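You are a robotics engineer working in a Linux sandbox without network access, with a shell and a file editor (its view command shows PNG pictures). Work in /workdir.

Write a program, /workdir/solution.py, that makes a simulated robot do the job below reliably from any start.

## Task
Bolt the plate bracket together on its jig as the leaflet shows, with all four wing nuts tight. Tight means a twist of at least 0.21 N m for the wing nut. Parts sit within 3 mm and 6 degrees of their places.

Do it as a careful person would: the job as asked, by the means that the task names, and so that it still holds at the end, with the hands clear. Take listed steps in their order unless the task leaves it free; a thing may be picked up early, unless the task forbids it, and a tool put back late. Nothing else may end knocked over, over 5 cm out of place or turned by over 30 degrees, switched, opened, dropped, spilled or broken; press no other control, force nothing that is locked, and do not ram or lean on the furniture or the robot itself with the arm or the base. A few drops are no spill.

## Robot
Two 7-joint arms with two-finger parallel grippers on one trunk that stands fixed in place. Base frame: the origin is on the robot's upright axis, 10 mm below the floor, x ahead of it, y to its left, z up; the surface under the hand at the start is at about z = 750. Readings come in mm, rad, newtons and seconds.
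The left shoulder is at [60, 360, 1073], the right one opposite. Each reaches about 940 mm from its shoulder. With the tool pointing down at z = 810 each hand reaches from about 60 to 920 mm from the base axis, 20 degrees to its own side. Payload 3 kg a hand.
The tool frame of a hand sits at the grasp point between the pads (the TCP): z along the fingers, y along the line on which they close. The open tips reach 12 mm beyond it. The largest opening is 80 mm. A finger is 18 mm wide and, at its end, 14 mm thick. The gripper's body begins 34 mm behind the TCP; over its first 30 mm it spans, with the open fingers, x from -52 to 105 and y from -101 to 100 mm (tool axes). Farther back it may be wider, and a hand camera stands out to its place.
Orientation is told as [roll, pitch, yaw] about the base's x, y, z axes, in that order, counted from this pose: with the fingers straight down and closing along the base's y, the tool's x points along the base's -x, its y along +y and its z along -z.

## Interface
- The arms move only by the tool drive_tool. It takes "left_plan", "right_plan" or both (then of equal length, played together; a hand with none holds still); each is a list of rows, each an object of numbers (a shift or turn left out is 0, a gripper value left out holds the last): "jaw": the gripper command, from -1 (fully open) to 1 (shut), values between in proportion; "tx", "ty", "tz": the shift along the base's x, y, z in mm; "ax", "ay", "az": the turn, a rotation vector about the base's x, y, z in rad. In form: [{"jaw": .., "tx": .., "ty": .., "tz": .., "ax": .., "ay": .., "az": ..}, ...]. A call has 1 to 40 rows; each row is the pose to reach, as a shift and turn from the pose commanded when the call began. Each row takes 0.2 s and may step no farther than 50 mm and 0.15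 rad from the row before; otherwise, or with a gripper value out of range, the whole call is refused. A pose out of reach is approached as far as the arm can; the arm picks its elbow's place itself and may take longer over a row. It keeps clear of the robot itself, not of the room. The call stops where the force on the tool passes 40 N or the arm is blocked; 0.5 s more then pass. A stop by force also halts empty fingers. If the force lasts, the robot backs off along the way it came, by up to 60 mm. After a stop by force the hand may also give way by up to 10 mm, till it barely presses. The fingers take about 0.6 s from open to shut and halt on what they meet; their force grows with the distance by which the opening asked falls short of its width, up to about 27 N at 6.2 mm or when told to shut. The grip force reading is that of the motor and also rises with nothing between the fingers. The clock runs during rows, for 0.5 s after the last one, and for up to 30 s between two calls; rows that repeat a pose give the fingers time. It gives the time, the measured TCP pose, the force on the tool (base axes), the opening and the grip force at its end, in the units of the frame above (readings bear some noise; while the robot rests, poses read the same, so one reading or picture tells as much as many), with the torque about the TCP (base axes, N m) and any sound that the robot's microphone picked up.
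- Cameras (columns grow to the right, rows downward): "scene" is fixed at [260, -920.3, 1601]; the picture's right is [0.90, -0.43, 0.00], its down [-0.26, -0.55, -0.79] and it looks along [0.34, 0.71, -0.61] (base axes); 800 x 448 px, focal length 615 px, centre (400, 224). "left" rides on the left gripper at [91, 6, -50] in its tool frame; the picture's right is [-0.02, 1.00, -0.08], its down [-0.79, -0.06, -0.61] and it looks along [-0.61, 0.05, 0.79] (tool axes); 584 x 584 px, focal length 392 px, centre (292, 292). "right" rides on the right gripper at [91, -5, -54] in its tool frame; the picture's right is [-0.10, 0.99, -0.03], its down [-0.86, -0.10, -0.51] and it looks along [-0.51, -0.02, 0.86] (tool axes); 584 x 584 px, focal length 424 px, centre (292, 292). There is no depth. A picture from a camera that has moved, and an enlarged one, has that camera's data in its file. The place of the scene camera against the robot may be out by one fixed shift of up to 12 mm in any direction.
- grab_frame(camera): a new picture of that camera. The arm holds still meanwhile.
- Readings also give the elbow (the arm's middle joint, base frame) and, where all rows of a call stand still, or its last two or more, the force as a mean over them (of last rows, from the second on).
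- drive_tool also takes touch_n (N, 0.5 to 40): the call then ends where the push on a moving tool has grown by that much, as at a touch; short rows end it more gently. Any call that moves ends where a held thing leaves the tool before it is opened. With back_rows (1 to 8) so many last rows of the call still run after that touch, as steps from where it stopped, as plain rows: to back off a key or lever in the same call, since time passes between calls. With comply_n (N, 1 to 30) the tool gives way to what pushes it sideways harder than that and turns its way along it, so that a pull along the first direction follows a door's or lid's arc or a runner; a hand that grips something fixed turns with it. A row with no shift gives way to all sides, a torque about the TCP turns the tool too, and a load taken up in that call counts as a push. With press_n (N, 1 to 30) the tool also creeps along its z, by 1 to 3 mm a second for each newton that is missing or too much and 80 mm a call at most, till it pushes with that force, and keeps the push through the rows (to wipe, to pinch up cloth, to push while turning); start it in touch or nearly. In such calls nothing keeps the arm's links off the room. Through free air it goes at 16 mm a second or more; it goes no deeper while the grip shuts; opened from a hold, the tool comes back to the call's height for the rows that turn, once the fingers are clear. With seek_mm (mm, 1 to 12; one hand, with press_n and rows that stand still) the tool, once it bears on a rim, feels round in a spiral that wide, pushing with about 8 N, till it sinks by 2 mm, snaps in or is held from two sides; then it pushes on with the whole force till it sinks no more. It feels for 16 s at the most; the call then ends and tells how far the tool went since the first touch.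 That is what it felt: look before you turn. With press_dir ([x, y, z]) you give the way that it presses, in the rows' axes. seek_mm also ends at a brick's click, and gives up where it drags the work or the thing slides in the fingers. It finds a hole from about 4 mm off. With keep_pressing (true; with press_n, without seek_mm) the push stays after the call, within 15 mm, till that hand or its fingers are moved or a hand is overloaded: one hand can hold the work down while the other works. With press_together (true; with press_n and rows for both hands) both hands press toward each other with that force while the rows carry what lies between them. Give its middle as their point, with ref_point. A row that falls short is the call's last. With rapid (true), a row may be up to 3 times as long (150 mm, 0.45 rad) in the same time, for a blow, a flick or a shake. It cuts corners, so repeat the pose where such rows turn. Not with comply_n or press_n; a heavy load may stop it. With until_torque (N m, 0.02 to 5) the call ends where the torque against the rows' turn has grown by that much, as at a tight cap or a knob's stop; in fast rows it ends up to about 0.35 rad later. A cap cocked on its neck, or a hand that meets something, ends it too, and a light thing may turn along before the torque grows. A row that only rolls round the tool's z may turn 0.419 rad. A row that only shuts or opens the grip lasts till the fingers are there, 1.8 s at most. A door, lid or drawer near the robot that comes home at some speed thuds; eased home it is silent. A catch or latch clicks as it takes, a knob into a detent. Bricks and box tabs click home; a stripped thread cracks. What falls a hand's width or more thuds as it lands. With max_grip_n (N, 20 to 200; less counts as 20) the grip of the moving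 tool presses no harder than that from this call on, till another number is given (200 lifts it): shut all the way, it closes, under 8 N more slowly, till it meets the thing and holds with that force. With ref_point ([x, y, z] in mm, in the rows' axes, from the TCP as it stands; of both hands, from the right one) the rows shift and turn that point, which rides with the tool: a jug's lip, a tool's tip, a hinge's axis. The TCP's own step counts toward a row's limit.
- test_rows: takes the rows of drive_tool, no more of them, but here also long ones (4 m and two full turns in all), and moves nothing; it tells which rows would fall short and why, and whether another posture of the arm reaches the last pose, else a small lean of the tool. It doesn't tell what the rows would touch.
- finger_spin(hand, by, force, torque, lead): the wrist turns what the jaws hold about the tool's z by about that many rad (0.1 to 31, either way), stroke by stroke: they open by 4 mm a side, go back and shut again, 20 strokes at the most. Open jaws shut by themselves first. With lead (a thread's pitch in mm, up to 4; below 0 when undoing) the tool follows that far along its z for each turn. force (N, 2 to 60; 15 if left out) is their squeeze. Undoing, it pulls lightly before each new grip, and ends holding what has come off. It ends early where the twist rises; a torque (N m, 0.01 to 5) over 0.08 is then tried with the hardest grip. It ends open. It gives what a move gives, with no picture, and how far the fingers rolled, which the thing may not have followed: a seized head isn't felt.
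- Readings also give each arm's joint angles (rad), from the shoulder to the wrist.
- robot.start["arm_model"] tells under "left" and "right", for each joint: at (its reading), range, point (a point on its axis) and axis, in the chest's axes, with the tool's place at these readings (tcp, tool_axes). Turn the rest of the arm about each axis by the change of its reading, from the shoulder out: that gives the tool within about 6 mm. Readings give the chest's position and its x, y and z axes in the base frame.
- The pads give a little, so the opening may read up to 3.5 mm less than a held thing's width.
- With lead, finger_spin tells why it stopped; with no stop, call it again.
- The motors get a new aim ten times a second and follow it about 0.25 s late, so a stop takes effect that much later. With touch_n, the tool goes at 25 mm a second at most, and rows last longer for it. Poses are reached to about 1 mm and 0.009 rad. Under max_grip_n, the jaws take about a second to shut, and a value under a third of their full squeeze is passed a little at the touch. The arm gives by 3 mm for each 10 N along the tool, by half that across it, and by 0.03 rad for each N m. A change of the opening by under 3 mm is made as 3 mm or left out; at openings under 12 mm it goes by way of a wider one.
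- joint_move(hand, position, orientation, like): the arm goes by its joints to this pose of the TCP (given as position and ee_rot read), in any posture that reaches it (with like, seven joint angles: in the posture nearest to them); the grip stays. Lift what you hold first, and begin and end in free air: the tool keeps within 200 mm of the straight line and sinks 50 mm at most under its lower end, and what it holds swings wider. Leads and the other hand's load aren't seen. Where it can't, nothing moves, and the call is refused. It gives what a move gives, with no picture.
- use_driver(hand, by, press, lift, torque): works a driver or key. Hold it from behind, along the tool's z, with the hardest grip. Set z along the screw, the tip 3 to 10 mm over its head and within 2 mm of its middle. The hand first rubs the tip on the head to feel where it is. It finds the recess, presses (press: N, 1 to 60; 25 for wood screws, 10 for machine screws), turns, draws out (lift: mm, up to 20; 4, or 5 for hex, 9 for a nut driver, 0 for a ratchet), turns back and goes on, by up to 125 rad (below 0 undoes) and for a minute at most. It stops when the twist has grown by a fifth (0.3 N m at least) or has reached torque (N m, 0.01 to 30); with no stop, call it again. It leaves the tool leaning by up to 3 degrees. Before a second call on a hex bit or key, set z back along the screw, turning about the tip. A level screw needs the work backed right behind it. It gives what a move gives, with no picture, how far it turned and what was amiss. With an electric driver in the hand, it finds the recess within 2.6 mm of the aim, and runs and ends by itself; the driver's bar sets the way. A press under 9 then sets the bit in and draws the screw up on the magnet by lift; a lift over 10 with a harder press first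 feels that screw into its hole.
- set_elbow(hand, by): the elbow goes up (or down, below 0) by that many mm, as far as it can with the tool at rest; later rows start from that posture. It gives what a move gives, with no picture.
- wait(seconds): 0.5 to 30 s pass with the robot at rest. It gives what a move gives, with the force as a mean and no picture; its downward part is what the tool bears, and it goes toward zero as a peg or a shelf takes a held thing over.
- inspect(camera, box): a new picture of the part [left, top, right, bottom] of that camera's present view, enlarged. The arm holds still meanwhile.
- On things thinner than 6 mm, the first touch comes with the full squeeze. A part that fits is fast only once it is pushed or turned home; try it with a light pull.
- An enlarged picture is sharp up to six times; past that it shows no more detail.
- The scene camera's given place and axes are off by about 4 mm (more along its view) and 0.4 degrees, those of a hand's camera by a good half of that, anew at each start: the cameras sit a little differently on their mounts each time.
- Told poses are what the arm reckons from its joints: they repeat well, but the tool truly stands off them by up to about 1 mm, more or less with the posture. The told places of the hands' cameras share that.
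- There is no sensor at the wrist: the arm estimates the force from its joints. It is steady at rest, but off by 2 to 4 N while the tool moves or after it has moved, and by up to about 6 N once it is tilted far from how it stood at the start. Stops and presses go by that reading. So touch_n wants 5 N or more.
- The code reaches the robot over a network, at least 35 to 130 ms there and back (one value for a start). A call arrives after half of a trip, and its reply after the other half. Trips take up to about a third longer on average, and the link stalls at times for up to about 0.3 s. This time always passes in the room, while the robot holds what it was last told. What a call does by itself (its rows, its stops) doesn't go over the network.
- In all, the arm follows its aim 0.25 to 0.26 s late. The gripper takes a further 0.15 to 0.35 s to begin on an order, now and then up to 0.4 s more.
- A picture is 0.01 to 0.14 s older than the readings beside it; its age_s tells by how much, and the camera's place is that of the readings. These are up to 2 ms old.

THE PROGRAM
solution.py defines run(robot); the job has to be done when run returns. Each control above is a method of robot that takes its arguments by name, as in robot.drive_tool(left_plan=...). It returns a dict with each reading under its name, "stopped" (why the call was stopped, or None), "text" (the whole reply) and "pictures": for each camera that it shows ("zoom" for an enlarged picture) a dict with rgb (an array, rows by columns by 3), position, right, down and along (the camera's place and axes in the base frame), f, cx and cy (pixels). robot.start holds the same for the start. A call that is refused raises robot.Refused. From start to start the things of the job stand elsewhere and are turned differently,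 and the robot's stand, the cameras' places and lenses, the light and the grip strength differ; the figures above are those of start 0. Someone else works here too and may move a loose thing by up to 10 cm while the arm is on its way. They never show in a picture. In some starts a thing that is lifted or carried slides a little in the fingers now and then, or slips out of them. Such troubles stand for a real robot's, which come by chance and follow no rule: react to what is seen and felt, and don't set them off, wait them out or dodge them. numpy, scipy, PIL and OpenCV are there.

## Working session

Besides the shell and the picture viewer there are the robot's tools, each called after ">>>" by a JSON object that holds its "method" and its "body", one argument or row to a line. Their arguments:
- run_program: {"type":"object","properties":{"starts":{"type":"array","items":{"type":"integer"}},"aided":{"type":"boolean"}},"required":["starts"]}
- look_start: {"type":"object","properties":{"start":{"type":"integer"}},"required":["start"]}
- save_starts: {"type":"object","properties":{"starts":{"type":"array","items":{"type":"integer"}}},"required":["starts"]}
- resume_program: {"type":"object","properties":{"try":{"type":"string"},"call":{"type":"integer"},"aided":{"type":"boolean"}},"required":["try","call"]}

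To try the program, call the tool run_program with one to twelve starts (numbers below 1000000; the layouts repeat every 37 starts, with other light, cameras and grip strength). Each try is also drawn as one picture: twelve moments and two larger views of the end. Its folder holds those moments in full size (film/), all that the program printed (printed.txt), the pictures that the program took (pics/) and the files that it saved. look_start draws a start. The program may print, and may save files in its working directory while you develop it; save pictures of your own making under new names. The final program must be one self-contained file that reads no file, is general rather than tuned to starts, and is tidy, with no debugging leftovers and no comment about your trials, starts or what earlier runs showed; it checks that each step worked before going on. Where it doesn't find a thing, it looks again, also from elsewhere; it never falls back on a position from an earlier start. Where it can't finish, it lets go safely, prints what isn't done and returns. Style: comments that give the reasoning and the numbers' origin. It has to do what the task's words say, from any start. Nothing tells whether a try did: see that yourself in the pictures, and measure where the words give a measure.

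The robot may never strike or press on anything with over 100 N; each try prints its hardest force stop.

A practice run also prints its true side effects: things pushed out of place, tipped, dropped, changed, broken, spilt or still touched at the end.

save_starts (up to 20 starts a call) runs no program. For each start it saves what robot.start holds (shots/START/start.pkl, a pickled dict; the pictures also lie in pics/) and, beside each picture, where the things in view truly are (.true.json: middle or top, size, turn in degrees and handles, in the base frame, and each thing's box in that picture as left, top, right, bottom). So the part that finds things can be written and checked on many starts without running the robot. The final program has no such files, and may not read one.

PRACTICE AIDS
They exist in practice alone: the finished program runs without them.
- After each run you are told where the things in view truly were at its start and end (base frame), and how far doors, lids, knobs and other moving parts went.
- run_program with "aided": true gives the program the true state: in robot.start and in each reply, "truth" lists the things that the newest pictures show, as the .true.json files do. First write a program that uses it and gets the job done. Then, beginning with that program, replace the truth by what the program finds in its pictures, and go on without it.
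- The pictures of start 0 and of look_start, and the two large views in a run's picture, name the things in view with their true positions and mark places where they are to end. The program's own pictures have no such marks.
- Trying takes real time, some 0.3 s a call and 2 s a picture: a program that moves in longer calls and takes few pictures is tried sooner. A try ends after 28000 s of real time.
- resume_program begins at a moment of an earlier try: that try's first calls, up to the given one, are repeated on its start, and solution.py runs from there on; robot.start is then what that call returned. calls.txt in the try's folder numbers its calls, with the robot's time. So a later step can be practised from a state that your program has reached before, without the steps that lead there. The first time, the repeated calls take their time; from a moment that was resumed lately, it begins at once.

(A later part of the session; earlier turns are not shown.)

>>> {"method": "run_program", "body": {
  "starts": [1480,1520,1561,1601,1641,1682,1722,1762,1802,1842,1882,1922]
}}

```text
start 1480: the program ran to its end; ended at 3025 s after 1439 calls; force stops 0; side effects: none; picture: runs/080_start1480/film.png
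truly, at the start (base frame, mm): slim bracket plate middle [661.0, 45.0, 766.0], turned 86.0 degrees; grey felt liner middle [779.0, 233.0, 767.0], turned 168.0 degrees; slim bracket plate middle [787.0, 346.0, 766.0], turned 180.0 degrees; long bolt middle [781.0, -261.0, 770.0], turned 5.0 degrees; white spacer middle [776.0, -341.0, 758.0], turned 27.0 degrees; wide washer middle [694.0, -132.0, 761.0], turned -75.0 degrees; long bolt middle [838.0, -283.0, 770.0], turned -4.0 degrees; white spacer middle [585.0, -257.0, 758.0], turned -120.0 degrees; wide washer middle [688.0, -190.0, 761.0], turned 97.0 degrees; long bolt middle [589.0, -180.0, 770.0], turned 27.0 degrees; white spacer middle [864.0, -148.0, 758.0], turned 98.0 degrees; wide washer middle [682.0, -248.0, 761.0], turned 72.0 degrees; long bolt middle [738.0, -106.0, 770.0], turned -83.0 degrees; white spacer middle [843.0, -336.0, 758.0], turned -103.0 degrees; wide washer middle [676.0, -304.0, 761.0], turned -98.0 degrees; wing nut middle [599.0, -332.0, 757.0], turned 22.0 degrees
truly, at the end (base frame, mm): slim bracket plate middle [796.0, 29.0, 774.0], turned 85.0 degrees; grey felt liner middle [796.0, 29.0, 778.0], turned 84.0 degrees; slim bracket plate middle [796.0, 28.0, 797.0], turned 84.0 degrees; long bolt middle [805.0, 118.0, 788.0], turned 72.0 degrees; white spacer middle [804.0, 119.0, 788.0], turned 143.0 degrees; wide washer middle [799.0, 58.0, 800.0], turned 84.0 degrees; long bolt middle [787.0, -61.0, 788.0], turned -50.0 degrees; wide washer middle [805.0, 118.0, 800.0], turned -139.0 degrees; wing nut middle [787.0, -61.0, 809.0], turned 143.0 degrees; wing nut middle [799.0, 58.0, 809.0], turned 25.0 degrees; wing nut middle [805.0, 118.0, 809.0], turned 29.0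 degrees; wing nut middle [793.0, -1.0, 809.0], turned 147.0 degrees; label middle [669.0, -677.0, 816.0], turned -96.0 degrees; label feeder middle [709.0, -681.0, 779.0], turned -96.0 degrees; mailer left inner wall middle [630.0, -830.0, 743.0], turned to -0.0 degrees (shut 90.0, open 0.0); mailer left wall top middle [630.0, -864.0, 743.0], turned to -0.0 degrees (shut 90.0, open 0.0)
truly, parts that move: mailer left inner wall turns from 90 (shut) to 0 (open) degrees: -0 at the start, -0 to -0 on the way, -0 at the end; mailer left wall top turns from 90 (shut) to 0 (open) degrees: -0 at the start, -0 to -0 on the way, -0 at the end
Trying again: the bolt has slid in the fingers.
Trying again: the washer didn't go down onto its seat.
Trying again: the left arm was stopped on its way: stopped in row 13 (left hand): the held thing left the tool; the commanded pose is now the measured one.
Trying again: the left arm was stopped on its way: stopped in row 6 (left hand): the held thing left the tool; the commanded pose is now the measured one.
Trying again: the wing nut isn't seen on its bolt.
Trying again: no wing nut is where one was seen.
Trying again: the wing nut isn't seen on its bolt.
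Trying again: no wing nut is where one was seen.
Trying again: the wing nut isn't seen on its bolt.
Trying again: no wing nut is where one was seen.
Trying again: the wing nut isn't where it was let go.
Trying again: the fingers didn't take the wing nut as planned.
The bracket is bolted together, with all four wing nuts tight.

start 1520: the program ran to its end; ended at 1613 s after 831 calls; force stops 0; side effects: none; picture: runs/080_start1520/film.png
truly, at the start (base frame, mm): slim bracket plate middle [576.0, 227.0, 769.0], turned 86.0 degrees; grey felt liner middle [680.0, 421.0, 770.0], turned 163.0 degrees; slim bracket plate middle [694.0, 535.0, 769.0], turned 180.0 degrees; long bolt middle [682.0, 21.0, 773.0], turned -166.0 degrees; white spacer middle [620.0, -153.0, 762.0], turned 156.0 degrees; wide washer middle [614.0, 54.0, 765.0], turned -105.0 degrees; long bolt middle [460.0, -48.0, 764.0], turned -123.0 degrees; white spacer middle [780.0, 119.0, 762.0], turned 177.0 degrees; wide washer middle [611.0, -4.0, 765.0], turned 90.0 degrees; long bolt middle [671.0, 60.0, 773.0], turned -172.0 degrees; white spacer middle [629.0, 243.0, 762.0], turned -98.0 degrees; wide washer middle [606.0, -61.0, 765.0], turned -96.0 degrees; long bolt middle [811.0, 157.0, 773.0], turned -69.0 degrees; white spacer middle [546.0, 4.0, 762.0], turned -55.0 degrees; wide washer middle [603.0, -119.0, 765.0], turned -101.0 degrees; wing nut middle [709.0, 2.0, 760.0], turned 109.0 degrees
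truly, at the end (base frame, mm): slim bracket plate middle [711.0, 218.0, 801.0], turned 86.0 degrees; grey felt liner middle [711.0, 219.0, 781.0], turned 87.0 degrees; slim bracket plate middle [711.0, 219.0, 777.0], turned 87.0 degrees; white spacer middle [712.0, 249.0, 792.0], turned -168.0 degrees; white spacer middle [704.0, 129.0, 792.0], turned -106.0 degrees; wide washer middle [716.0, 308.0, 804.0], turned -48.0 degrees; long bolt middle [717.0, 308.0, 791.0], turned -106.0 degrees; wing nut middle [717.0, 308.0, 813.0], turned -133.0 degrees; wing nut middle [713.0, 248.0, 813.0], turned -164.0 degrees; wing nut middle [708.0, 188.0, 813.0], turned -156.0 degrees; wing nut middle [704.0, 128.0, 813.0], turned -169.0 degrees; label middle [609.0, -492.0, 820.0], turned -94.0 degrees; mailer left front ear middle [473.0, -688.0, 746.0], turned to -0.0 degrees (shut 90.0, open 0.0); mailer left inner wall middle [565.0, -615.0, 746.0], turned to 0.0 degrees (shut 90.0, open 0.0); mailer left wall top middle [562.0, -649.0, 746.0], turned to 0.0 degrees (shut 90.0, open 0.0); mailer left outer wall middle [560.0, -684.0, 746.0], turned to -0.0 degrees (shut 90.0, open 0.0)
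truly, parts that move: mailer left front ear turns from 90 (shut) to 0 (open) degrees: -0 at the start, -0 to -0 on the way, -0 at the end; mailer left inner wall turns from 90 (shut) to 0 (open) degrees: 0 at the start, 0 to 0 on the way, 0 at the end; mailer left wall top turns from 90 (shut) to 0 (open) degrees: 0 at the start, 0 to 0 on the way, 0 at the end; mailer left outer wall turns from 90 (shut) to 0 (open) degrees: -0 at the start, -0 to -0 on the way, -0 at the end
The bracket is bolted together, with all four wing nuts tight.

start 1561: the program ran to its end; ended at 1822 s after 960 calls; force stops 0; side effects: none; picture: runs/080_start1561/film.png
truly, at the start (base frame, mm): slim bracket plate middle [662.0, 197.0, 757.0], turned 93.0 degrees; grey felt liner middle [755.0, 397.0, 758.0], turned 157.0 degrees; slim bracket plate middle [762.0, 509.0, 757.0], turned -20.0 degrees; long bolt middle [809.0, -124.0, 761.0], turned 91.0 degrees; white spacer middle [636.0, 22.0, 750.0], turned -73.0 degrees; wide washer middle [717.0, 28.0, 753.0], turned -77.0 degrees; long bolt middle [670.0, -22.0, 761.0], turned -54.0 degrees; white spacer middle [889.0, -108.0, 750.0], turned 101.0 degrees; wide washer middle [717.0, -30.0, 753.0], turned 98.0 degrees; long bolt middle [806.0, -14.0, 761.0], turned 127.0 degrees; white spacer middle [685.0, -171.0, 750.0], turned 26.0 degrees; wide washer middle [718.0, -88.0, 753.0], turned 103.0 degrees; long bolt middle [732.0, -199.0, 752.0], turned -148.0 degrees; white spacer middle [874.0, -166.0, 750.0], turned 121.0 degrees; wide washer middle [718.0, -146.0, 753.0], turned 104.0 degrees; wing nut middle [623.0, -97.0, 748.0], turned -164.0 degrees
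truly, at the end (base frame, mm): slim bracket plate middle [800.0, 200.0, 765.0], turned 91.0 degrees; grey felt liner middle [800.0, 200.0, 769.0], turned 91.0 degrees; slim bracket plate middle [801.0, 200.0, 789.0], turned -89.0 degrees; long bolt middle [800.0, 289.0, 779.0], turned 77.0 degrees; white spacer middle [802.0, 110.0, 780.0], turned -59.0 degrees; wide washer middle [801.0, 169.0, 792.0], turned -78.0 degrees; long bolt middle [801.0, 109.0, 779.0], turned 19.0 degrees; white spacer middle [799.0, 289.0, 780.0], turned 120.0 degrees; wide washer middle [801.0, 109.0, 792.0], turned 62.0 degrees; long bolt middle [800.0, 169.0, 779.0], turned 79.0 degrees; wide washer middle [799.0, 289.0, 792.0], turned 150.0 degrees; wing nut middle [800.0, 169.0, 801.0], turned -171.0 degrees; wing nut middle [800.0, 229.0, 801.0], turned -134.0 degrees; wing nut middle [801.0, 109.0, 801.0], turned -172.0 degrees; wing nut middle [800.0, 289.0, 801.0], turned -135.0 degrees; mailer left inner wall middle [539.0, -737.0, 734.0], turned to 0.0 degrees (shut 90.0, open 0.0)
truly, parts that move: mailer left inner wall turns from 90 (shut) to 0 (open) degrees: 0 at the start, 0 to 0 on the way, 0 at the end
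Trying again: the spacer isn't as it was seen.
The bracket is bolted together, with all four wing nuts tight.

start 1601: the program ran to its end; ended at 2077 s after 1017 calls; force stops 0; side effects: none; picture: runs/080_start1601/film.png
truly, at the start (base frame, mm): slim bracket plate middle [609.0, 149.0, 766.0], turned 87.0 degrees; grey felt liner middle [710.0, 348.0, 767.0], turned 155.0 degrees; slim bracket plate middle [722.0, 453.0, 766.0], turned 167.0 degrees; long bolt middle [541.0, 79.0, 770.0], turned -51.0 degrees; white spacer middle [823.0, -151.0, 759.0], turned 63.0 degrees; wide washer middle [650.0, -24.0, 761.0], turned 69.0 degrees; long bolt middle [770.0, -63.0, 770.0], turned -179.0 degrees; white spacer middle [818.0, -203.0, 759.0], turned -117.0 degrees; wide washer middle [648.0, -81.0, 761.0], turned 104.0 degrees; long bolt middle [667.0, 32.0, 770.0], turned -121.0 degrees; white spacer middle [829.0, 154.0, 759.0], turned 4.0 degrees; wide washer middle [645.0, -139.0, 761.0], turned 99.0 degrees; long bolt middle [693.0, -61.0, 770.0], turned -32.0 degrees; white spacer middle [601.0, -238.0, 759.0], turned 82.0 degrees; wide washer middle [642.0, -197.0, 761.0], turned 90.0 degrees; wing nut middle [521.0, -120.0, 757.0], turned -12.0 degrees
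truly, at the end (base frame, mm): slim bracket plate middle [744.0, 142.0, 774.0], turned 88.0 degrees; grey felt liner middle [744.0, 142.0, 778.0], turned 88.0 degrees; slim bracket plate middle [744.0, 142.0, 798.0], turned 88.0 degrees; long bolt middle [742.0, 113.0, 788.0], turned -103.0 degrees; white spacer middle [747.0, 232.0, 788.0], turned 102.0 degrees; wide washer middle [740.0, 53.0, 800.0], turned 72.0 degrees; long bolt middle [748.0, 232.0, 788.0], turned 135.0 degrees; wide washer middle [742.0, 112.0, 800.0], turned 122.0 degrees; long bolt middle [739.0, 53.0, 788.0], turned -164.0 degrees; white spacer middle [740.0, 53.0, 788.0], turned -2.0 degrees; long bolt middle [745.0, 172.0, 788.0], turned -45.0 degrees; wide washer middle [748.0, 232.0, 800.0], turned 107.0 degrees; wing nut middle [742.0, 113.0, 809.0], turned -128.0 degrees; wing nut middle [748.0, 232.0, 809.0], turned -155.0 degrees; wing nut middle [739.0, 53.0, 809.0], turned -171.0 degrees; wing nut middle [745.0, 172.0, 809.0], turned 46.0 degrees
Trying again: the fingers didn't take the spacer as planned.
Trying again: the left arm was stopped on its way: stopped in row 4 (left hand): the held thing left the tool; the commanded pose is now the measured one.
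Trying again: the right arm was stopped on its way up: stopped in row 5 (right hand): the held thing left the tool; the commanded pose is now the measured one.
Trying again: the right arm was stopped on its way up: stopped in row 4 (right hand): the held thing left the tool; the commanded pose is now the measured one.
The bracket is bolted together, with all four wing nuts tight.

start 1641: the program ran to its end; ended at 1873 s after 948 calls; force stops 0; side effects: none; picture: runs/080_start1641/film.png
truly, at the start (base frame, mm): slim bracket plate middle [501.0, 158.0, 759.0], turned 89.0 degrees; grey felt liner middle [593.0, 356.0, 760.0], turned 172.0 degrees; slim bracket plate middle [604.0, 464.0, 759.0], turned -162.0 degrees; long bolt middle [760.0, -148.0, 738.0], turned -140.0 degrees; white spacer middle [415.0, -191.0, 751.0], turned 4.0 degrees; wide washer middle [549.0, -12.0, 754.0], turned 86.0 degrees; long bolt middle [717.0, 23.0, 763.0], turned 108.0 degrees; white spacer middle [485.0, -34.0, 751.0], turned 124.0 degrees; wide washer middle [548.0, -70.0, 754.0], turned -90.0 degrees; long bolt middle [670.0, 10.0, 763.0], turned 51.0 degrees; white spacer middle [736.0, -219.0, 751.0], turned -25.0 degrees; wide washer middle [547.0, -128.0, 754.0], turned -101.0 degrees; long bolt middle [579.0, 1.0, 763.0], turned 79.0 degrees; white spacer middle [399.0, -111.0, 742.0], turned -145.0 degrees; wide washer middle [547.0, -186.0, 754.0], turned 91.0 degrees; wing nut middle [736.0, 101.0, 750.0], turned 135.0 degrees
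truly, at the end (base frame, mm): slim bracket plate middle [636.0, 157.0, 767.0], turned 90.0 degrees; grey felt liner middle [636.0, 157.0, 771.0], turned 89.0 degrees; slim bracket plate middle [635.0, 156.0, 791.0], turned 89.0 degrees; long bolt middle [637.0, 247.0, 781.0], turned -164.0 degrees; long bolt middle [634.0, 67.0, 781.0], turned 77.0 degrees; white spacer middle [635.0, 67.0, 781.0], turned 119.0 degrees; wide washer middle [636.0, 247.0, 793.0], turned 151.0 degrees; wing nut middle [636.0, 187.0, 802.0], turned -128.0 degrees; wing nut middle [637.0, 247.0, 802.0], turned -147.0 degrees; wing nut middle [634.0, 67.0, 802.0], turned -167.0 degrees; wing nut middle [635.0, 127.0, 802.0], turned -149.0 degrees; label middle [573.0, -557.0, 810.0], turned -91.0 degrees; label feeder middle [614.0, -558.0, 772.0], turned -91.0 degrees; mailer left inner wall middle [536.0, -683.0, 736.0], turned to 0.0 degrees (shut 90.0, open 0.0); mailer left wall top middle [536.0, -717.0, 736.0], turned to 0.0 degrees (shut 90.0, open 0.0); mailer left front ear middle [449.0, -761.0, 736.0], turned to -0.0 degrees (shut 90.0, open 0.0)
truly, parts that move: mailer left inner wall turns from 90 (shut) to 0 (open) degrees: 0 at the start, 0 to 0 on the way, 0 at the end; mailer left wall top turns from 90 (shut) to 0 (open) degrees: 0 at the start, 0 to 0 on the way, 0 at the end; mailer left front ear turns from 90 (shut) to 0 (open) degrees: -0 at the start, -0 to -0 on the way, -0 at the end
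The bracket is bolted together, with all four wing nuts tight.

start 1682: the program ran to its end; ended at 2102 s after 1061 calls; force stops 0; side effects: none; picture: runs/080_start1682/film.png
truly, at the start (base frame, mm): slim bracket plate middle [601.0, 261.0, 772.0], turned 96.0 degrees; grey felt liner middle [674.0, 464.0, 773.0], turned 11.0 degrees; slim bracket plate middle [664.0, 575.0, 772.0], turned -163.0 degrees; long bolt middle [557.0, 72.0, 776.0], turned -170.0 degrees; white spacer middle [641.0, -110.0, 764.0], turned -3.0 degrees; wide washer middle [668.0, 97.0, 767.0], turned -73.0 degrees; long bolt middle [842.0, 159.0, 776.0], turned 79.0 degrees; white spacer middle [523.0, 189.0, 764.0], turned 173.0 degrees; wide washer middle [674.0, 40.0, 767.0], turned -90.0 degrees; long bolt middle [848.0, 291.0, 767.0], turned 16.0 degrees; white spacer middle [684.0, -119.0, 764.0], turned -150.0 degrees; wide washer middle [681.0, -18.0, 767.0], turned -90.0 degrees; long bolt middle [778.0, -21.0, 776.0], turned 130.0 degrees; white spacer middle [540.0, 130.0, 764.0], turned -107.0 degrees; wide washer middle [687.0, -75.0, 767.0], turned 98.0 degrees; wing nut middle [572.0, -31.0, 763.0], turned 25.0 degrees
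truly, at the end (base frame, mm): slim bracket plate middle [735.0, 276.0, 780.0], turned 96.0 degrees; grey felt liner middle [735.0, 275.0, 783.0], turned -84.0 degrees; slim bracket plate middle [735.0, 275.0, 803.0], turned 96.0 degrees; long bolt middle [745.0, 186.0, 794.0], turned 143.0 degrees; wide washer middle [745.0, 186.0, 806.0], turned -70.0 degrees; long bolt middle [732.0, 306.0, 794.0], turned 84.0 degrees; white spacer middle [745.0, 186.0, 794.0], turned 177.0 degrees; wide washer middle [738.0, 246.0, 806.0], turned -69.0 degrees; long bolt middle [738.0, 246.0, 794.0], turned 25.0 degrees; wide washer middle [725.0, 365.0, 806.0], turned -48.0 degrees; long bolt middle [726.0, 365.0, 794.0], turned 84.0 degrees; white spacer middle [738.0, 245.0, 794.0], turned -98.0 degrees; wide washer middle [731.0, 306.0, 806.0], turned 126.0 degrees; wing nut middle [745.0, 186.0, 815.0], turned -153.0 degrees; wing nut middle [738.0, 246.0, 815.0], turned 17.0 degrees; wing nut middle [726.0, 365.0, 815.0], turned -163.0 degrees
Trying again: the bolt has slid in the fingers.
Trying again: the bolt has slid in the fingers.
Trying again: the bolt has slid in the fingers.
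Trying again: the bolt has slid in the fingers.
Trying again: the wing nut isn't where it was let go.
Trying again: the left arm was stopped on its way: stopped in row 6 (left hand): the held thing left the tool; the commanded pose is now the measured one.
Trying again: no wing nut is where one was seen.
The bracket is bolted together, with all four wing nuts tight.

start 1722: the program ran to its end; ended at 2395 s after 1209 calls; force stops 0; side effects: none; picture: runs/080_start1722/film.png
truly, at the start (base frame, mm): slim bracket plate middle [622.0, 155.0, 757.0], turned 93.0 degrees; grey felt liner middle [716.0, 361.0, 758.0], turned 167.0 degrees; slim bracket plate middle [707.0, 470.0, 757.0], turned 172.0 degrees; long bolt middle [553.0, 106.0, 761.0], turned -162.0 degrees; white spacer middle [557.0, -160.0, 749.0], turned 151.0 degrees; wide washer middle [684.0, -14.0, 752.0], turned -86.0 degrees; long bolt middle [739.0, -122.0, 761.0], turned -85.0 degrees; white spacer middle [836.0, 170.0, 749.0], turned 64.0 degrees; wide washer middle [687.0, -72.0, 752.0], turned 92.0 degrees; long bolt middle [623.0, 12.0, 761.0], turned 59.0 degrees; white spacer middle [650.0, -129.0, 749.0], turned 83.0 degrees; wide washer middle [690.0, -129.0, 752.0], turned 77.0 degrees; long bolt middle [849.0, -150.0, 761.0], turned 171.0 degrees; white spacer middle [534.0, -109.0, 741.0], turned -94.0 degrees; wide washer middle [693.0, -187.0, 752.0], turned 86.0 degrees; wing nut middle [564.0, -8.0, 748.0], turned -1.0 degrees
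truly, at the end (base frame, mm): slim bracket plate middle [762.0, 160.0, 765.0], turned 93.0 degrees; grey felt liner middle [762.0, 160.0, 769.0], turned 93.0 degrees; slim bracket plate middle [761.0, 161.0, 789.0], turned 93.0 degrees; long bolt middle [765.0, 71.0, 779.0], turned -159.0 degrees; white spacer middle [766.0, 70.0, 779.0], turned 144.0 degrees; white spacer middle [760.0, 190.0, 779.0], turned 83.0 degrees; wide washer middle [757.0, 251.0, 791.0], turned 153.0 degrees; long bolt middle [757.0, 250.0, 779.0], turned 142.0 degrees; wing nut middle [765.0, 71.0, 800.0], turned -167.0 degrees; wing nut middle [762.0, 130.0, 800.0], turned -127.0 degrees; wing nut middle [759.0, 190.0, 800.0], turned -116.0 degrees; wing nut middle [757.0, 250.0, 800.0], turned -166.0 degrees; label middle [742.0, -556.0, 808.0], turned -87.0 degrees; mailer left front ear middle [630.0, -767.0, 734.0], turned to -0.0 degrees (shut 90.0, open 0.0); mailer left inner wall middle [712.0, -684.0, 734.0], turned to 0.0 degrees (shut 90.0, open 0.0); mailer left wall top middle [714.0, -718.0, 734.0], turned to 0.0 degrees (shut 90.0, open 0.0)
truly, parts that move: mailer left front ear turns from 90 (shut) to 0 (open) degrees: -0 at the start, -0 to -0 on the way, -0 at the end; mailer left inner wall turns from 90 (shut) to 0 (open) degrees: 0 at the start, 0 to 0 on the way, 0 at the end; mailer left wall top turns from 90 (shut) to 0 (open) degrees: 0 at the start, 0 to 0 on the way, 0 at the end
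Trying again: the bolt has slid in the fingers.
Trying again: the bolt has slid in the fingers.
Trying again: the left arm was stopped on its way: stopped in row 9 (left hand): the held thing left the tool; the commanded pose is now the measured one.
Trying again: the washer has slid in the fingers.
Trying again: the washer has slid in the fingers.
Trying again: the washer isn't as it was seen.
Trying again: the right arm was stopped on its way: stopped in row 18 (right hand): the held thing left the tool; the commanded pose is now the measured one.
Trying again: the wing nut has slid in the fingers.
Trying again: the wing nut has slid in the fingers.
The bracket is bolted together, with all four wing nuts tight.

start 1762: the program ran to its end; ended at 1908 s after 986 calls; force stops 0; side effects: none; picture: runs/080_start1762/film.png
truly, at the start (base frame, mm): slim bracket plate middle [548.0, 210.0, 770.0], turned 89.0 degrees; grey felt liner middle [645.0, 410.0, 771.0], turned -3.0 degrees; slim bracket plate middle [654.0, 522.0, 770.0], turned 167.0 degrees; long bolt middle [721.0, 348.0, 774.0], turned -156.0 degrees; white spacer middle [469.0, 130.0, 763.0], turned -63.0 degrees; wide washer middle [594.0, 39.0, 765.0], turned -110.0 degrees; long bolt middle [457.0, 71.0, 774.0], turned 80.0 degrees; white spacer middle [619.0, -155.0, 763.0], turned -36.0 degrees; wide washer middle [593.0, -19.0, 765.0], turned -79.0 degrees; long bolt middle [760.0, 243.0, 774.0], turned 168.0 degrees; white spacer middle [534.0, 22.0, 763.0], turned 156.0 degrees; wide washer middle [591.0, -77.0, 765.0], turned 105.0 degrees; long bolt middle [608.0, 163.0, 774.0], turned -118.0 degrees; white spacer middle [510.0, -16.0, 763.0], turned -80.0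 degrees; wide washer middle [590.0, -135.0, 765.0], turned -112.0 degrees; wing nut middle [768.0, 45.0, 761.0], turned 47.0 degrees
truly, at the end (base frame, mm): slim bracket plate middle [683.0, 207.0, 778.0], turned 89.0 degrees; grey felt liner middle [683.0, 207.0, 782.0], turned -91.0 degrees; slim bracket plate middle [683.0, 207.0, 802.0], turned 89.0 degrees; long bolt middle [683.0, 237.0, 792.0], turned 138.0 degrees; white spacer middle [681.0, 118.0, 792.0], turned -61.0 degrees; wide washer middle [685.0, 297.0, 804.0], turned -86.0 degrees; long bolt middle [685.0, 297.0, 792.0], turned 76.0 degrees; long bolt middle [681.0, 117.0, 792.0], turned 139.0 degrees; long bolt middle [682.0, 177.0, 792.0], turned -164.0 degrees; wing nut middle [685.0, 297.0, 813.0], turned -116.0 degrees; wing nut middle [683.0, 237.0, 813.0], turned -132.0 degrees; wing nut middle [681.0, 117.0, 813.0], turned -147.0 degrees; wing nut middle [682.0, 177.0, 813.0], turned -158.0 degrees; label middle [612.0, -506.0, 821.0], turned -91.0 degrees; mailer left front ear middle [486.0, -709.0, 747.0], turned to -0.0 degrees (shut 90.0, open 0.0); mailer left inner wall middle [574.0, -631.0, 747.0], turned to 0.0 degrees (shut 90.0, open 0.0)
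truly, parts that move: mailer left front ear turns from 90 (shut) to 0 (open) degrees: -0 at the start, -0 to -0 on the way, -0 at the end; mailer left inner wall turns from 90 (shut) to 0 (open) degrees: 0 at the start, 0 to 0 on the way, 0 at the end
Trying again: the bolt has slid in the fingers.
Trying again: the washer has slid in the fingers.
Trying again: the washer has slid in the fingers.
Trying again: the fingers didn't take the wing nut as planned.
The bracket is bolted together, with all four wing nuts tight.

start 1802: the program ran to its end; ended at 1769 s after 917 calls; force stops 0; side effects: none; picture: runs/080_start1802/film.png
truly, at the start (base frame, mm): slim bracket plate middle [545.0, 235.0, 766.0], turned 95.0 degrees; grey felt liner middle [628.0, 437.0, 767.0], turned 171.0 degrees; slim bracket plate middle [626.0, 554.0, 766.0], turned -170.0 degrees; long bolt middle [614.0, 284.0, 770.0], turned -122.0 degrees; white spacer middle [472.0, 173.0, 758.0], turned 78.0 degrees; wide washer middle [610.0, 69.0, 761.0], turned 90.0 degrees; long bolt middle [470.0, 133.0, 770.0], turned -74.0 degrees; white spacer middle [536.0, 42.0, 758.0], turned -51.0 degrees; wide washer middle [614.0, 11.0, 761.0], turned 104.0 degrees; long bolt middle [666.0, 42.0, 770.0], turned 77.0 degrees; white spacer middle [495.0, -136.0, 758.0], turned -53.0 degrees; wide washer middle [618.0, -47.0, 761.0], turned -91.0 degrees; long bolt middle [527.0, -65.0, 770.0], turned -38.0 degrees; white spacer middle [557.0, 93.0, 758.0], turned -53.0 degrees; wide washer middle [622.0, -105.0, 761.0], turned -85.0 degrees; wing nut middle [781.0, 135.0, 757.0], turned 9.0 degrees
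truly, at the end (base frame, mm): slim bracket plate middle [684.0, 244.0, 798.0], turned 94.0 degrees; grey felt liner middle [684.0, 244.0, 778.0], turned 94.0 degrees; slim bracket plate middle [684.0, 244.0, 774.0], turned 94.0 degrees; long bolt middle [690.0, 154.0, 788.0], turned -159.0 degrees; white spacer middle [686.0, 214.0, 788.0], turned 93.0 degrees; wide washer middle [686.0, 214.0, 800.0], turned 99.0 degrees; long bolt middle [682.0, 274.0, 788.0], turned -97.0 degrees; white spacer middle [682.0, 274.0, 788.0], turned -26.0 degrees; wide washer middle [690.0, 154.0, 800.0], turned 124.0 degrees; long bolt middle [686.0, 214.0, 788.0], turned 23.0 degrees; white spacer middle [677.0, 333.0, 788.0], turned -10.0 degrees; wide washer middle [682.0, 274.0, 800.0], turned -56.0 degrees; long bolt middle [678.0, 334.0, 788.0], turned -39.0 degrees; white spacer middle [690.0, 154.0, 788.0], turned -41.0 degrees; wide washer middle [678.0, 334.0, 800.0], turned -37.0 degrees; wing nut middle [682.0, 274.0, 809.0], turned -126.0 degrees
Trying again: the bolt has slid in the fingers.
Trying again: the spacer isn't as it was seen.
The bracket is bolted together, with all four wing nuts tight.

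start 1842: the program ran to its end; ended at 1892 s after 935 calls; force stops 0; side effects: none; picture: runs/080_start1842/film.png
truly, at the start (base frame, mm): slim bracket plate middle [486.0, 253.0, 765.0], turned -86.0 degrees; grey felt liner middle [567.0, 462.0, 766.0], turned 174.0 degrees; slim bracket plate middle [553.0, 567.0, 765.0], turned 169.0 degrees; long bolt middle [644.0, 51.0, 769.0], turned 132.0 degrees; white spacer middle [400.0, 75.0, 752.0], turned -55.0 degrees; wide washer middle [550.0, 88.0, 760.0], turned 104.0 degrees; long bolt middle [759.0, 218.0, 745.0], turned 141.0 degrees; white spacer middle [432.0, -94.0, 758.0], turned 77.0 degrees; wide washer middle [555.0, 30.0, 760.0], turned -72.0 degrees; long bolt middle [458.0, 117.0, 769.0], turned 26.0 degrees; white spacer middle [727.0, 125.0, 758.0], turned 143.0 degrees; wide washer middle [560.0, -27.0, 760.0], turned 78.0 degrees; long bolt middle [512.0, 44.0, 769.0], turned 174.0 degrees; white spacer middle [498.0, -127.0, 758.0], turned 86.0 degrees; wide washer middle [564.0, -85.0, 760.0], turned -84.0 degrees; wing nut middle [696.0, 255.0, 756.0], turned -73.0 degrees
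truly, at the end (base frame, mm): slim bracket plate middle [621.0, 264.0, 773.0], turned -85.0 degrees; grey felt liner middle [621.0, 264.0, 777.0], turned 95.0 degrees; slim bracket plate middle [621.0, 264.0, 797.0], turned 95.0 degrees; long bolt middle [624.0, 235.0, 787.0], turned 83.0 degrees; white spacer middle [628.0, 175.0, 788.0], turned -42.0 degrees; wide washer middle [613.0, 354.0, 799.0], turned 140.0 degrees; long bolt middle [614.0, 354.0, 787.0], turned 82.0 degrees; long bolt middle [628.0, 175.0, 787.0], turned 24.0 degrees; white spacer middle [623.0, 234.0, 788.0], turned 153.0 degrees; wing nut middle [614.0, 354.0, 808.0], turned -138.0 degrees; wing nut middle [624.0, 235.0, 808.0], turned 46.0 degrees; wing nut middle [619.0, 295.0, 808.0], turned -153.0 degrees; wing nut middle [628.0, 175.0, 808.0], turned -150.0 degrees; mailer left front ear middle [520.0, -667.0, 742.0], turned to -0.0 degrees (shut 90.0, open 0.0); label middle [625.0, -452.0, 816.0], turned -85.0 degrees; mailer left inner wall middle [600.0, -581.0, 742.0], turned to 0.0 degrees (shut 90.0, open 0.0)
truly, parts that move: mailer left front ear turns from 90 (shut) to 0 (open) degrees: -0 at the start, -0 to -0 on the way, -0 at the end; mailer left inner wall turns from 90 (shut) to 0 (open) degrees: 0 at the start, 0 to 0 on the way, 0 at the end
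The bracket is bolted together, with all four wing nuts tight.

start 1882: the program ran to its end; ended at 1893 s after 969 calls; force stops 0; side effects: none; picture: runs/080_start1882/film.png
truly, at the start (base frame, mm): slim bracket plate middle [584.0, 252.0, 761.0], turned 88.0 degrees; grey felt liner middle [687.0, 451.0, 762.0], turned -155.0 degrees; slim bracket plate middle [691.0, 560.0, 761.0], turned 2.0 degrees; long bolt middle [789.0, 249.0, 765.0], turned -67.0 degrees; white spacer middle [519.0, 245.0, 754.0], turned 121.0 degrees; wide washer middle [629.0, 81.0, 757.0], turned 86.0 degrees; long bolt middle [525.0, -116.0, 765.0], turned 78.0 degrees; white spacer middle [682.0, 15.0, 754.0], turned -135.0 degrees; wide washer middle [628.0, 23.0, 757.0], turned -71.0 degrees; long bolt middle [620.0, 120.0, 765.0], turned 35.0 degrees; white spacer middle [507.0, -55.0, 754.0], turned -98.0 degrees; wide washer middle [626.0, -36.0, 757.0], turned -96.0 degrees; long bolt middle [813.0, -73.0, 765.0], turned 48.0 degrees; white spacer middle [764.0, -122.0, 754.0], turned 34.0 degrees; wide washer middle [625.0, -94.0, 757.0], turned -75.0 degrees; wing nut middle [791.0, 61.0, 752.0], turned 79.0 degrees
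truly, at the end (base frame, mm): slim bracket plate middle [720.0, 248.0, 769.0], turned 89.0 degrees; grey felt liner middle [720.0, 248.0, 773.0], turned -91.0 degrees; slim bracket plate middle [720.0, 248.0, 793.0], turned -91.0 degrees; long bolt middle [717.0, 158.0, 783.0], turned -103.0 degrees; white spacer middle [718.0, 158.0, 784.0], turned 120.0 degrees; wide washer middle [719.0, 218.0, 796.0], turned 102.0 degrees; white spacer middle [719.0, 218.0, 784.0], turned -121.0 degrees; wide washer middle [717.0, 157.0, 796.0], turned -70.0 degrees; long bolt middle [718.0, 218.0, 783.0], turned 14.0 degrees; wing nut middle [722.0, 338.0, 805.0], turned 27.0 degrees; wing nut middle [720.0, 278.0, 805.0], turned 24.0 degrees; wing nut middle [718.0, 218.0, 805.0], turned -135.0 degrees; wing nut middle [717.0, 158.0, 805.0], turned 178.0 degrees; mailer left front ear middle [517.0, -667.0, 738.0], turned to -0.0 degrees (shut 90.0, open 0.0); label middle [645.0, -465.0, 812.0], turned -92.0 degrees; mailer left inner wall middle [606.0, -590.0, 738.0], turned to 0.0 degrees (shut 90.0, open 0.0)
truly, parts that move: mailer left front ear turns from 90 (shut) to 0 (open) degrees: -0 at the start, -0 to -0 on the way, -0 at the end; mailer left inner wall turns from 90 (shut) to 0 (open) degrees: 0 at the start, 0 to 0 on the way, 0 at the end
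The bracket is bolted together, with all four wing nuts tight.

start 1922: the program ran to its end; ended at 1856 s after 954 calls; force stops 0; side effects: none; picture: runs/080_start1922/film.png
truly, at the start (base frame, mm): slim bracket plate middle [584.0, 110.0, 756.0], turned 88.0 degrees; grey felt liner middle [682.0, 310.0, 757.0], turned -13.0 degrees; slim bracket plate middle [686.0, 414.0, 756.0], turned -1.0 degrees; long bolt middle [823.0, -269.0, 751.0], turned -27.0 degrees; white spacer middle [813.0, -138.0, 748.0], turned 13.0 degrees; wide washer middle [629.0, -62.0, 751.0], turned -86.0 degrees; long bolt middle [663.0, -149.0, 760.0], turned -100.0 degrees; white spacer middle [801.0, 136.0, 748.0], turned -35.0 degrees; wide washer middle [628.0, -120.0, 751.0], turned 86.0 degrees; long bolt middle [714.0, -256.0, 760.0], turned 42.0 degrees; white spacer middle [565.0, -176.0, 748.0], turned 3.0 degrees; wide washer middle [627.0, -178.0, 751.0], turned 83.0 degrees; long bolt middle [572.0, -206.0, 760.0], turned -167.0 degrees; white spacer middle [800.0, 22.0, 748.0], turned 55.0 degrees; wide washer middle [625.0, -236.0, 751.0], turned -87.0 degrees; wing nut middle [581.0, 248.0, 747.0], turned 168.0 degrees
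truly, at the end (base frame, mm): slim bracket plate middle [719.0, 106.0, 764.0], turned 89.0 degrees; grey felt liner middle [719.0, 106.0, 767.0], turned -91.0 degrees; slim bracket plate middle [719.0, 106.0, 787.0], turned -91.0 degrees; long bolt middle [722.0, 196.0, 778.0], turned -43.0 degrees; white spacer middle [721.0, 196.0, 778.0], turned 22.0 degrees; wide washer middle [717.0, 16.0, 790.0], turned -79.0 degrees; white spacer middle [719.0, 76.0, 778.0], turned -31.0 degrees; white spacer middle [718.0, 16.0, 778.0], turned 29.0 degrees; white spacer middle [720.0, 136.0, 778.0], turned 63.0 degrees; wide washer middle [721.0, 196.0, 790.0], turned -86.0 degrees; wing nut middle [720.0, 136.0, 799.0], turned -180.0 degrees; wing nut middle [717.0, 16.0, 799.0], turned 173.0 degrees; wing nut middle [722.0, 196.0, 799.0], turned -148.0 degrees; wing nut middle [718.0, 76.0, 799.0], turned 177.0 degrees; label middle [647.0, -607.0, 806.0], turned -91.0 degrees; label feeder middle [687.0, -608.0, 769.0], turned -91.0 degrees
Trying again: the washer can't be fitted as it is held.
The bracket is bolted together, with all four wing nuts tight.
```

```bash
cd /workdir && cat ends.py && python3 ends.py 080 && cmp solution.py tmp/final_080.py && cmp solution.py runs/080_start1480/solution.py && echo same
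```

```text
import sys,glob,os,cv2,numpy as np
rows=[]
for d in sorted(glob.glob(f'runs/{sys.argv[1]}_*')):
    F=sorted(glob.glob(d+'/pics/*zoom*.png')+glob.glob(d+'/pics/*zoom*.jpg'),key=lambda f:int(os.path.basename(f).split('_')[0]))[-8:]
    r=np.hstack([cv2.resize(cv2.imread(f),(170,170),interpolation=cv2.INTER_AREA) for f in F])
    cv2.putText(r,d.split('start')[1],(3,20),0,.7,(255,0,255),2);rows.append(r)
cv2.imwrite('tmp/m.jpg',np.vstack(rows))
same
```

View /workdir/tmp/m.jpg

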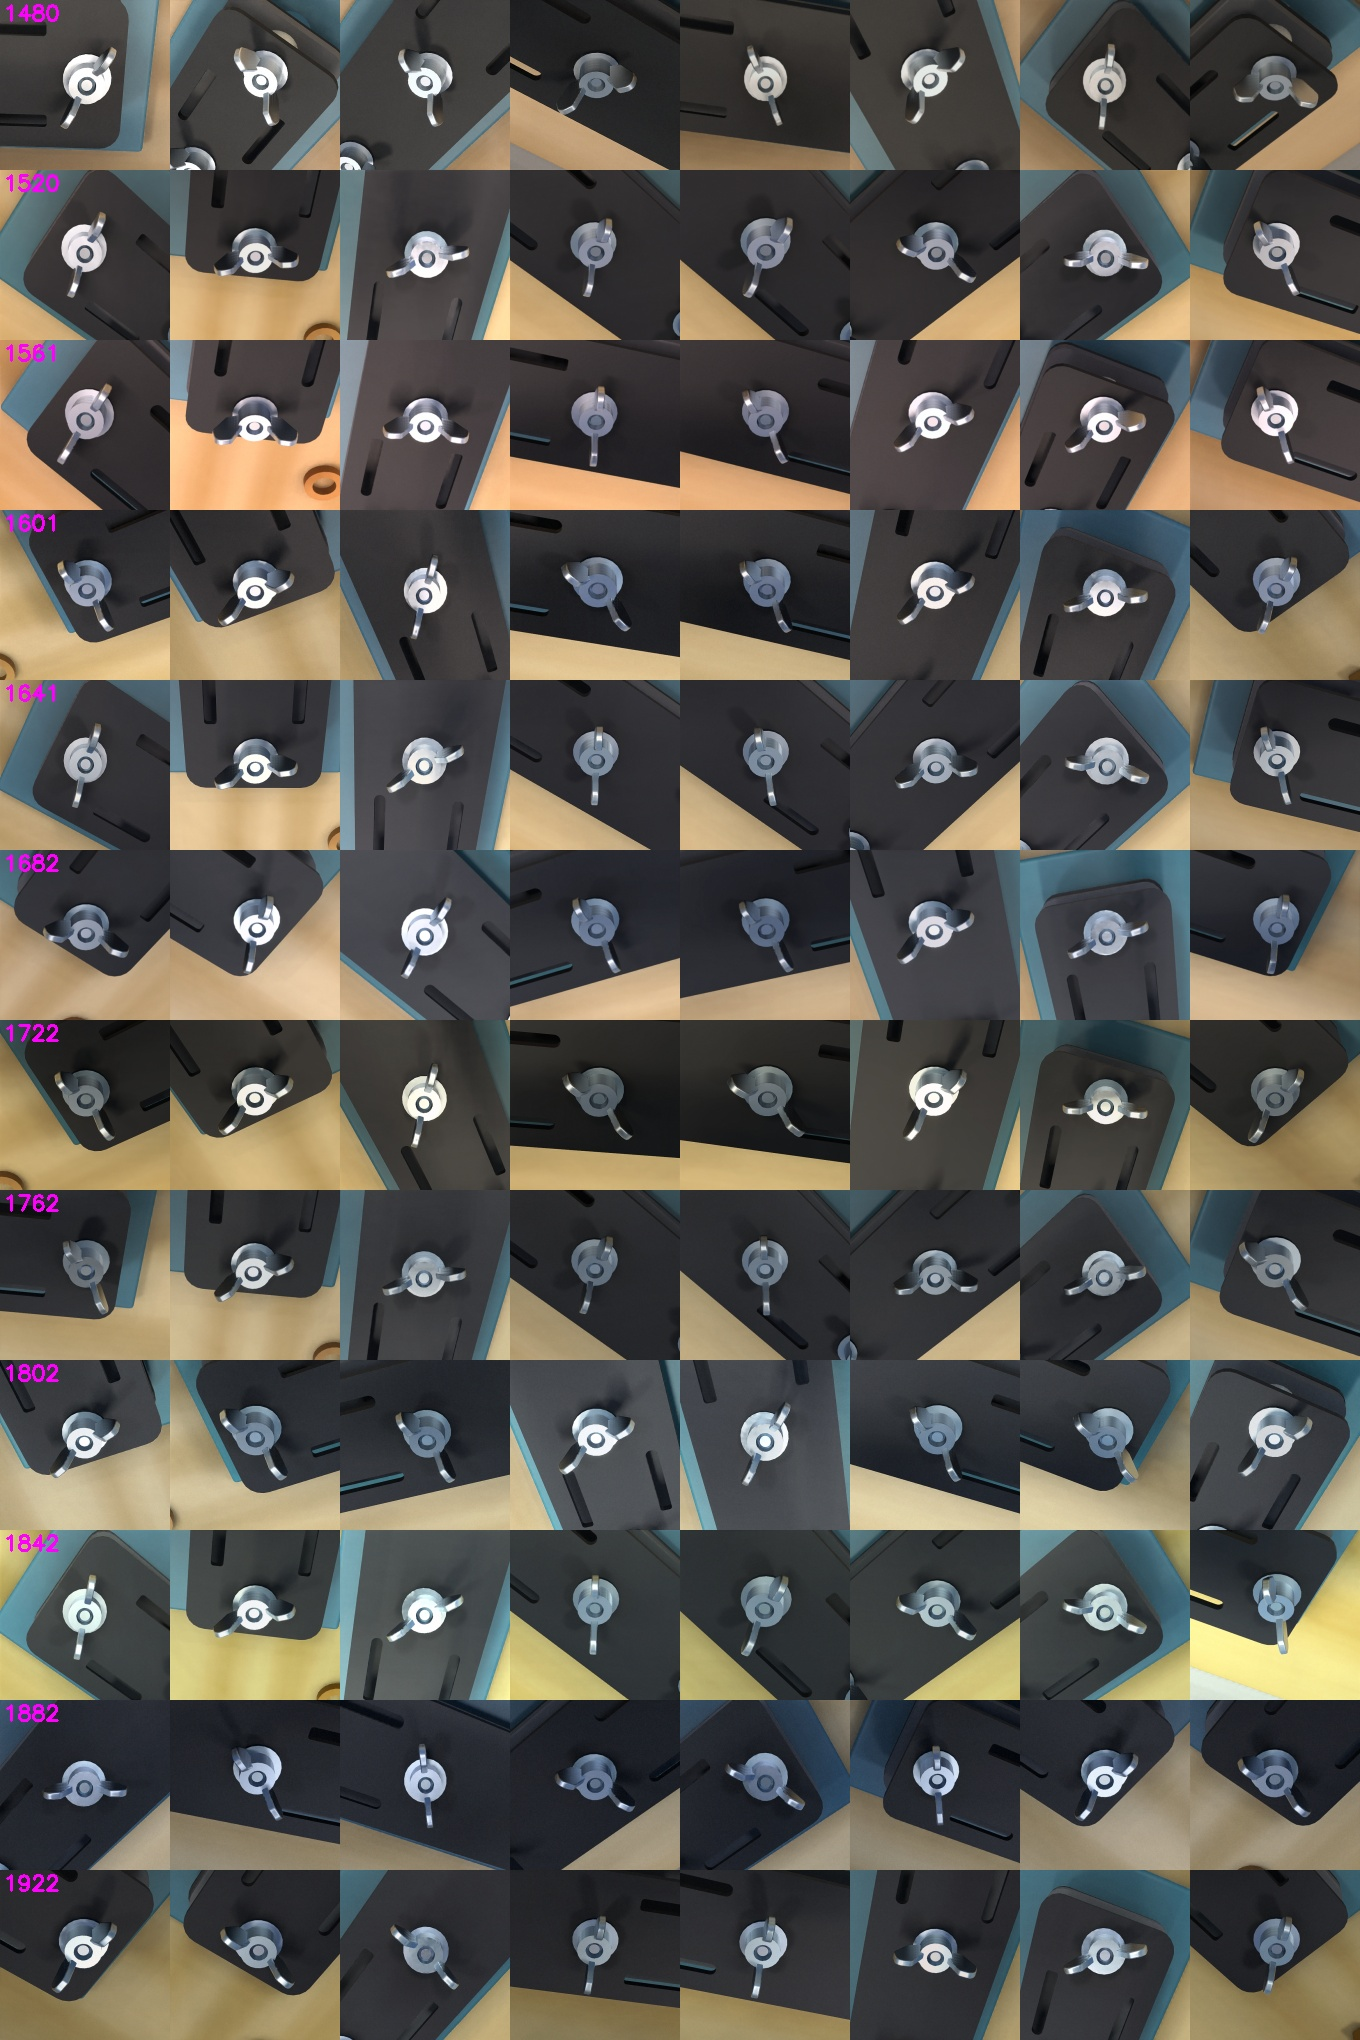

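View /workdir/runs/080_start1480/film.png

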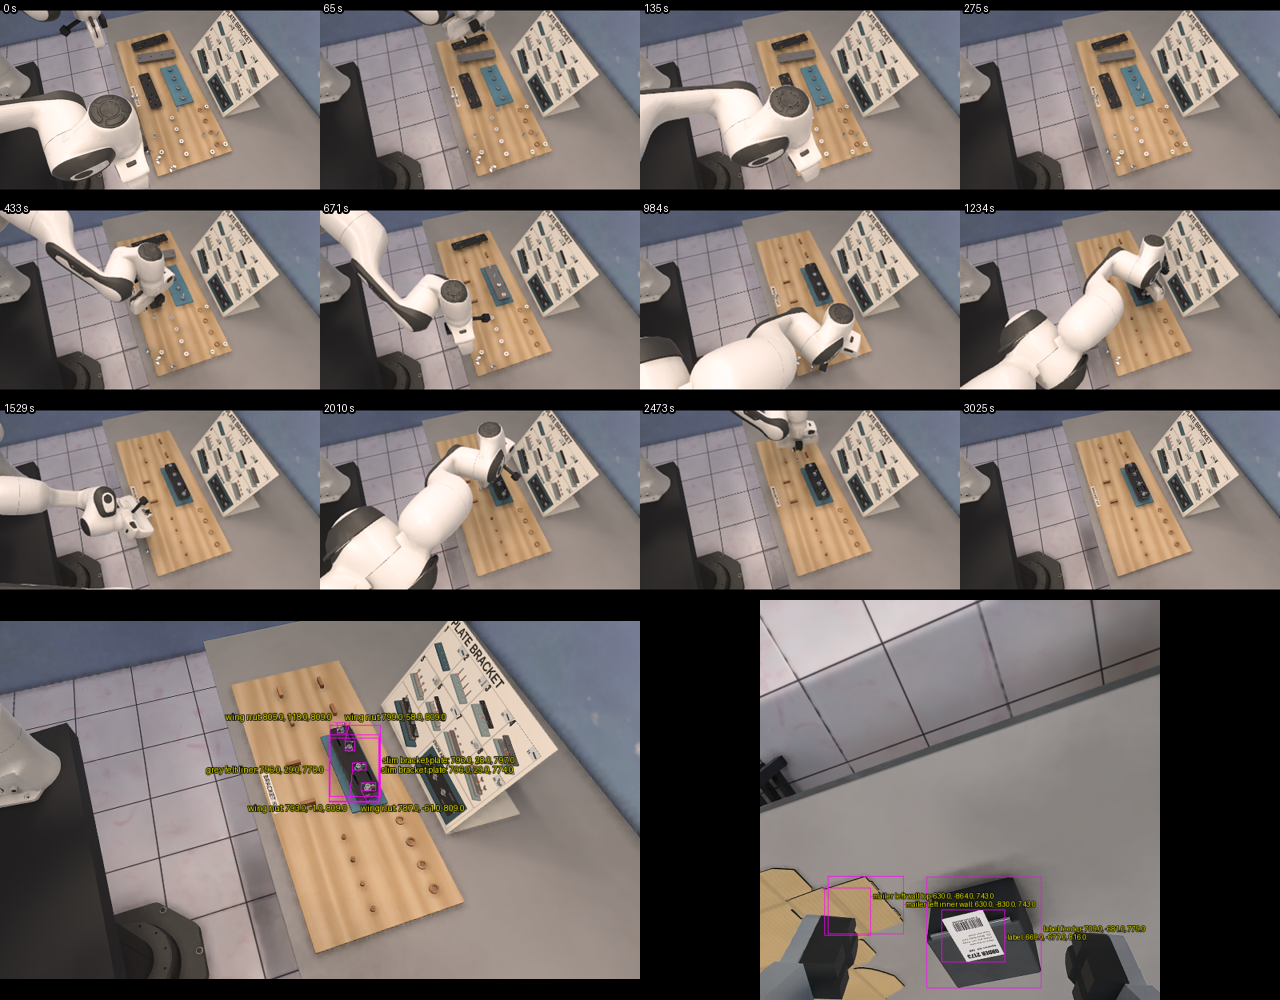

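```bash
cd /workdir && cmp solution.py runs/080_start1802/solution.py && echo "solution.py is the validated file" && python3 - <<'E'
import cv2,numpy as np
ims=[cv2.resize(cv2.imread(f'runs/080_start{s}/film.png')[620:980,0:640],None,fx=2,fy=2,interpolation=cv2.INTER_CUBIC) for s in (1682,1802)]
cv2.imwrite('tmp/ends_080.png',np.vstack(ims))
E
for d in runs/080_*; do echo "${d##*start} out=$(grep -c 'held thing left' $d/printed.txt) slid=$(grep -c 'has slid' $d/printed.txt) miss=$(grep -c "didn't take" $d/printed.txt) nutoff=$(grep -c "seen on its bolt" $d/printed.txt)"; done
```

```text
solution.py is the validated file
1480 out=2 slid=1 miss=1 nutoff=3
1520 out=0 slid=0 miss=0 nutoff=0
1561 out=0 slid=0 miss=0 nutoff=0
1601 out=3 slid=0 miss=1 nutoff=0
1641 out=0 slid=0 miss=0 nutoff=0
1682 out=1 slid=4 miss=0 nutoff=0
1722 out=2 slid=6 miss=0 nutoff=0
1762 out=0 slid=3 miss=1 nutoff=0
1802 out=0 slid=1 miss=0 nutoff=0
1842 out=0 slid=0 miss=0 nutoff=0
1882 out=0 slid=0 miss=0 nutoff=0
1922 out=0 slid=0 miss=0 nutoff=0
```

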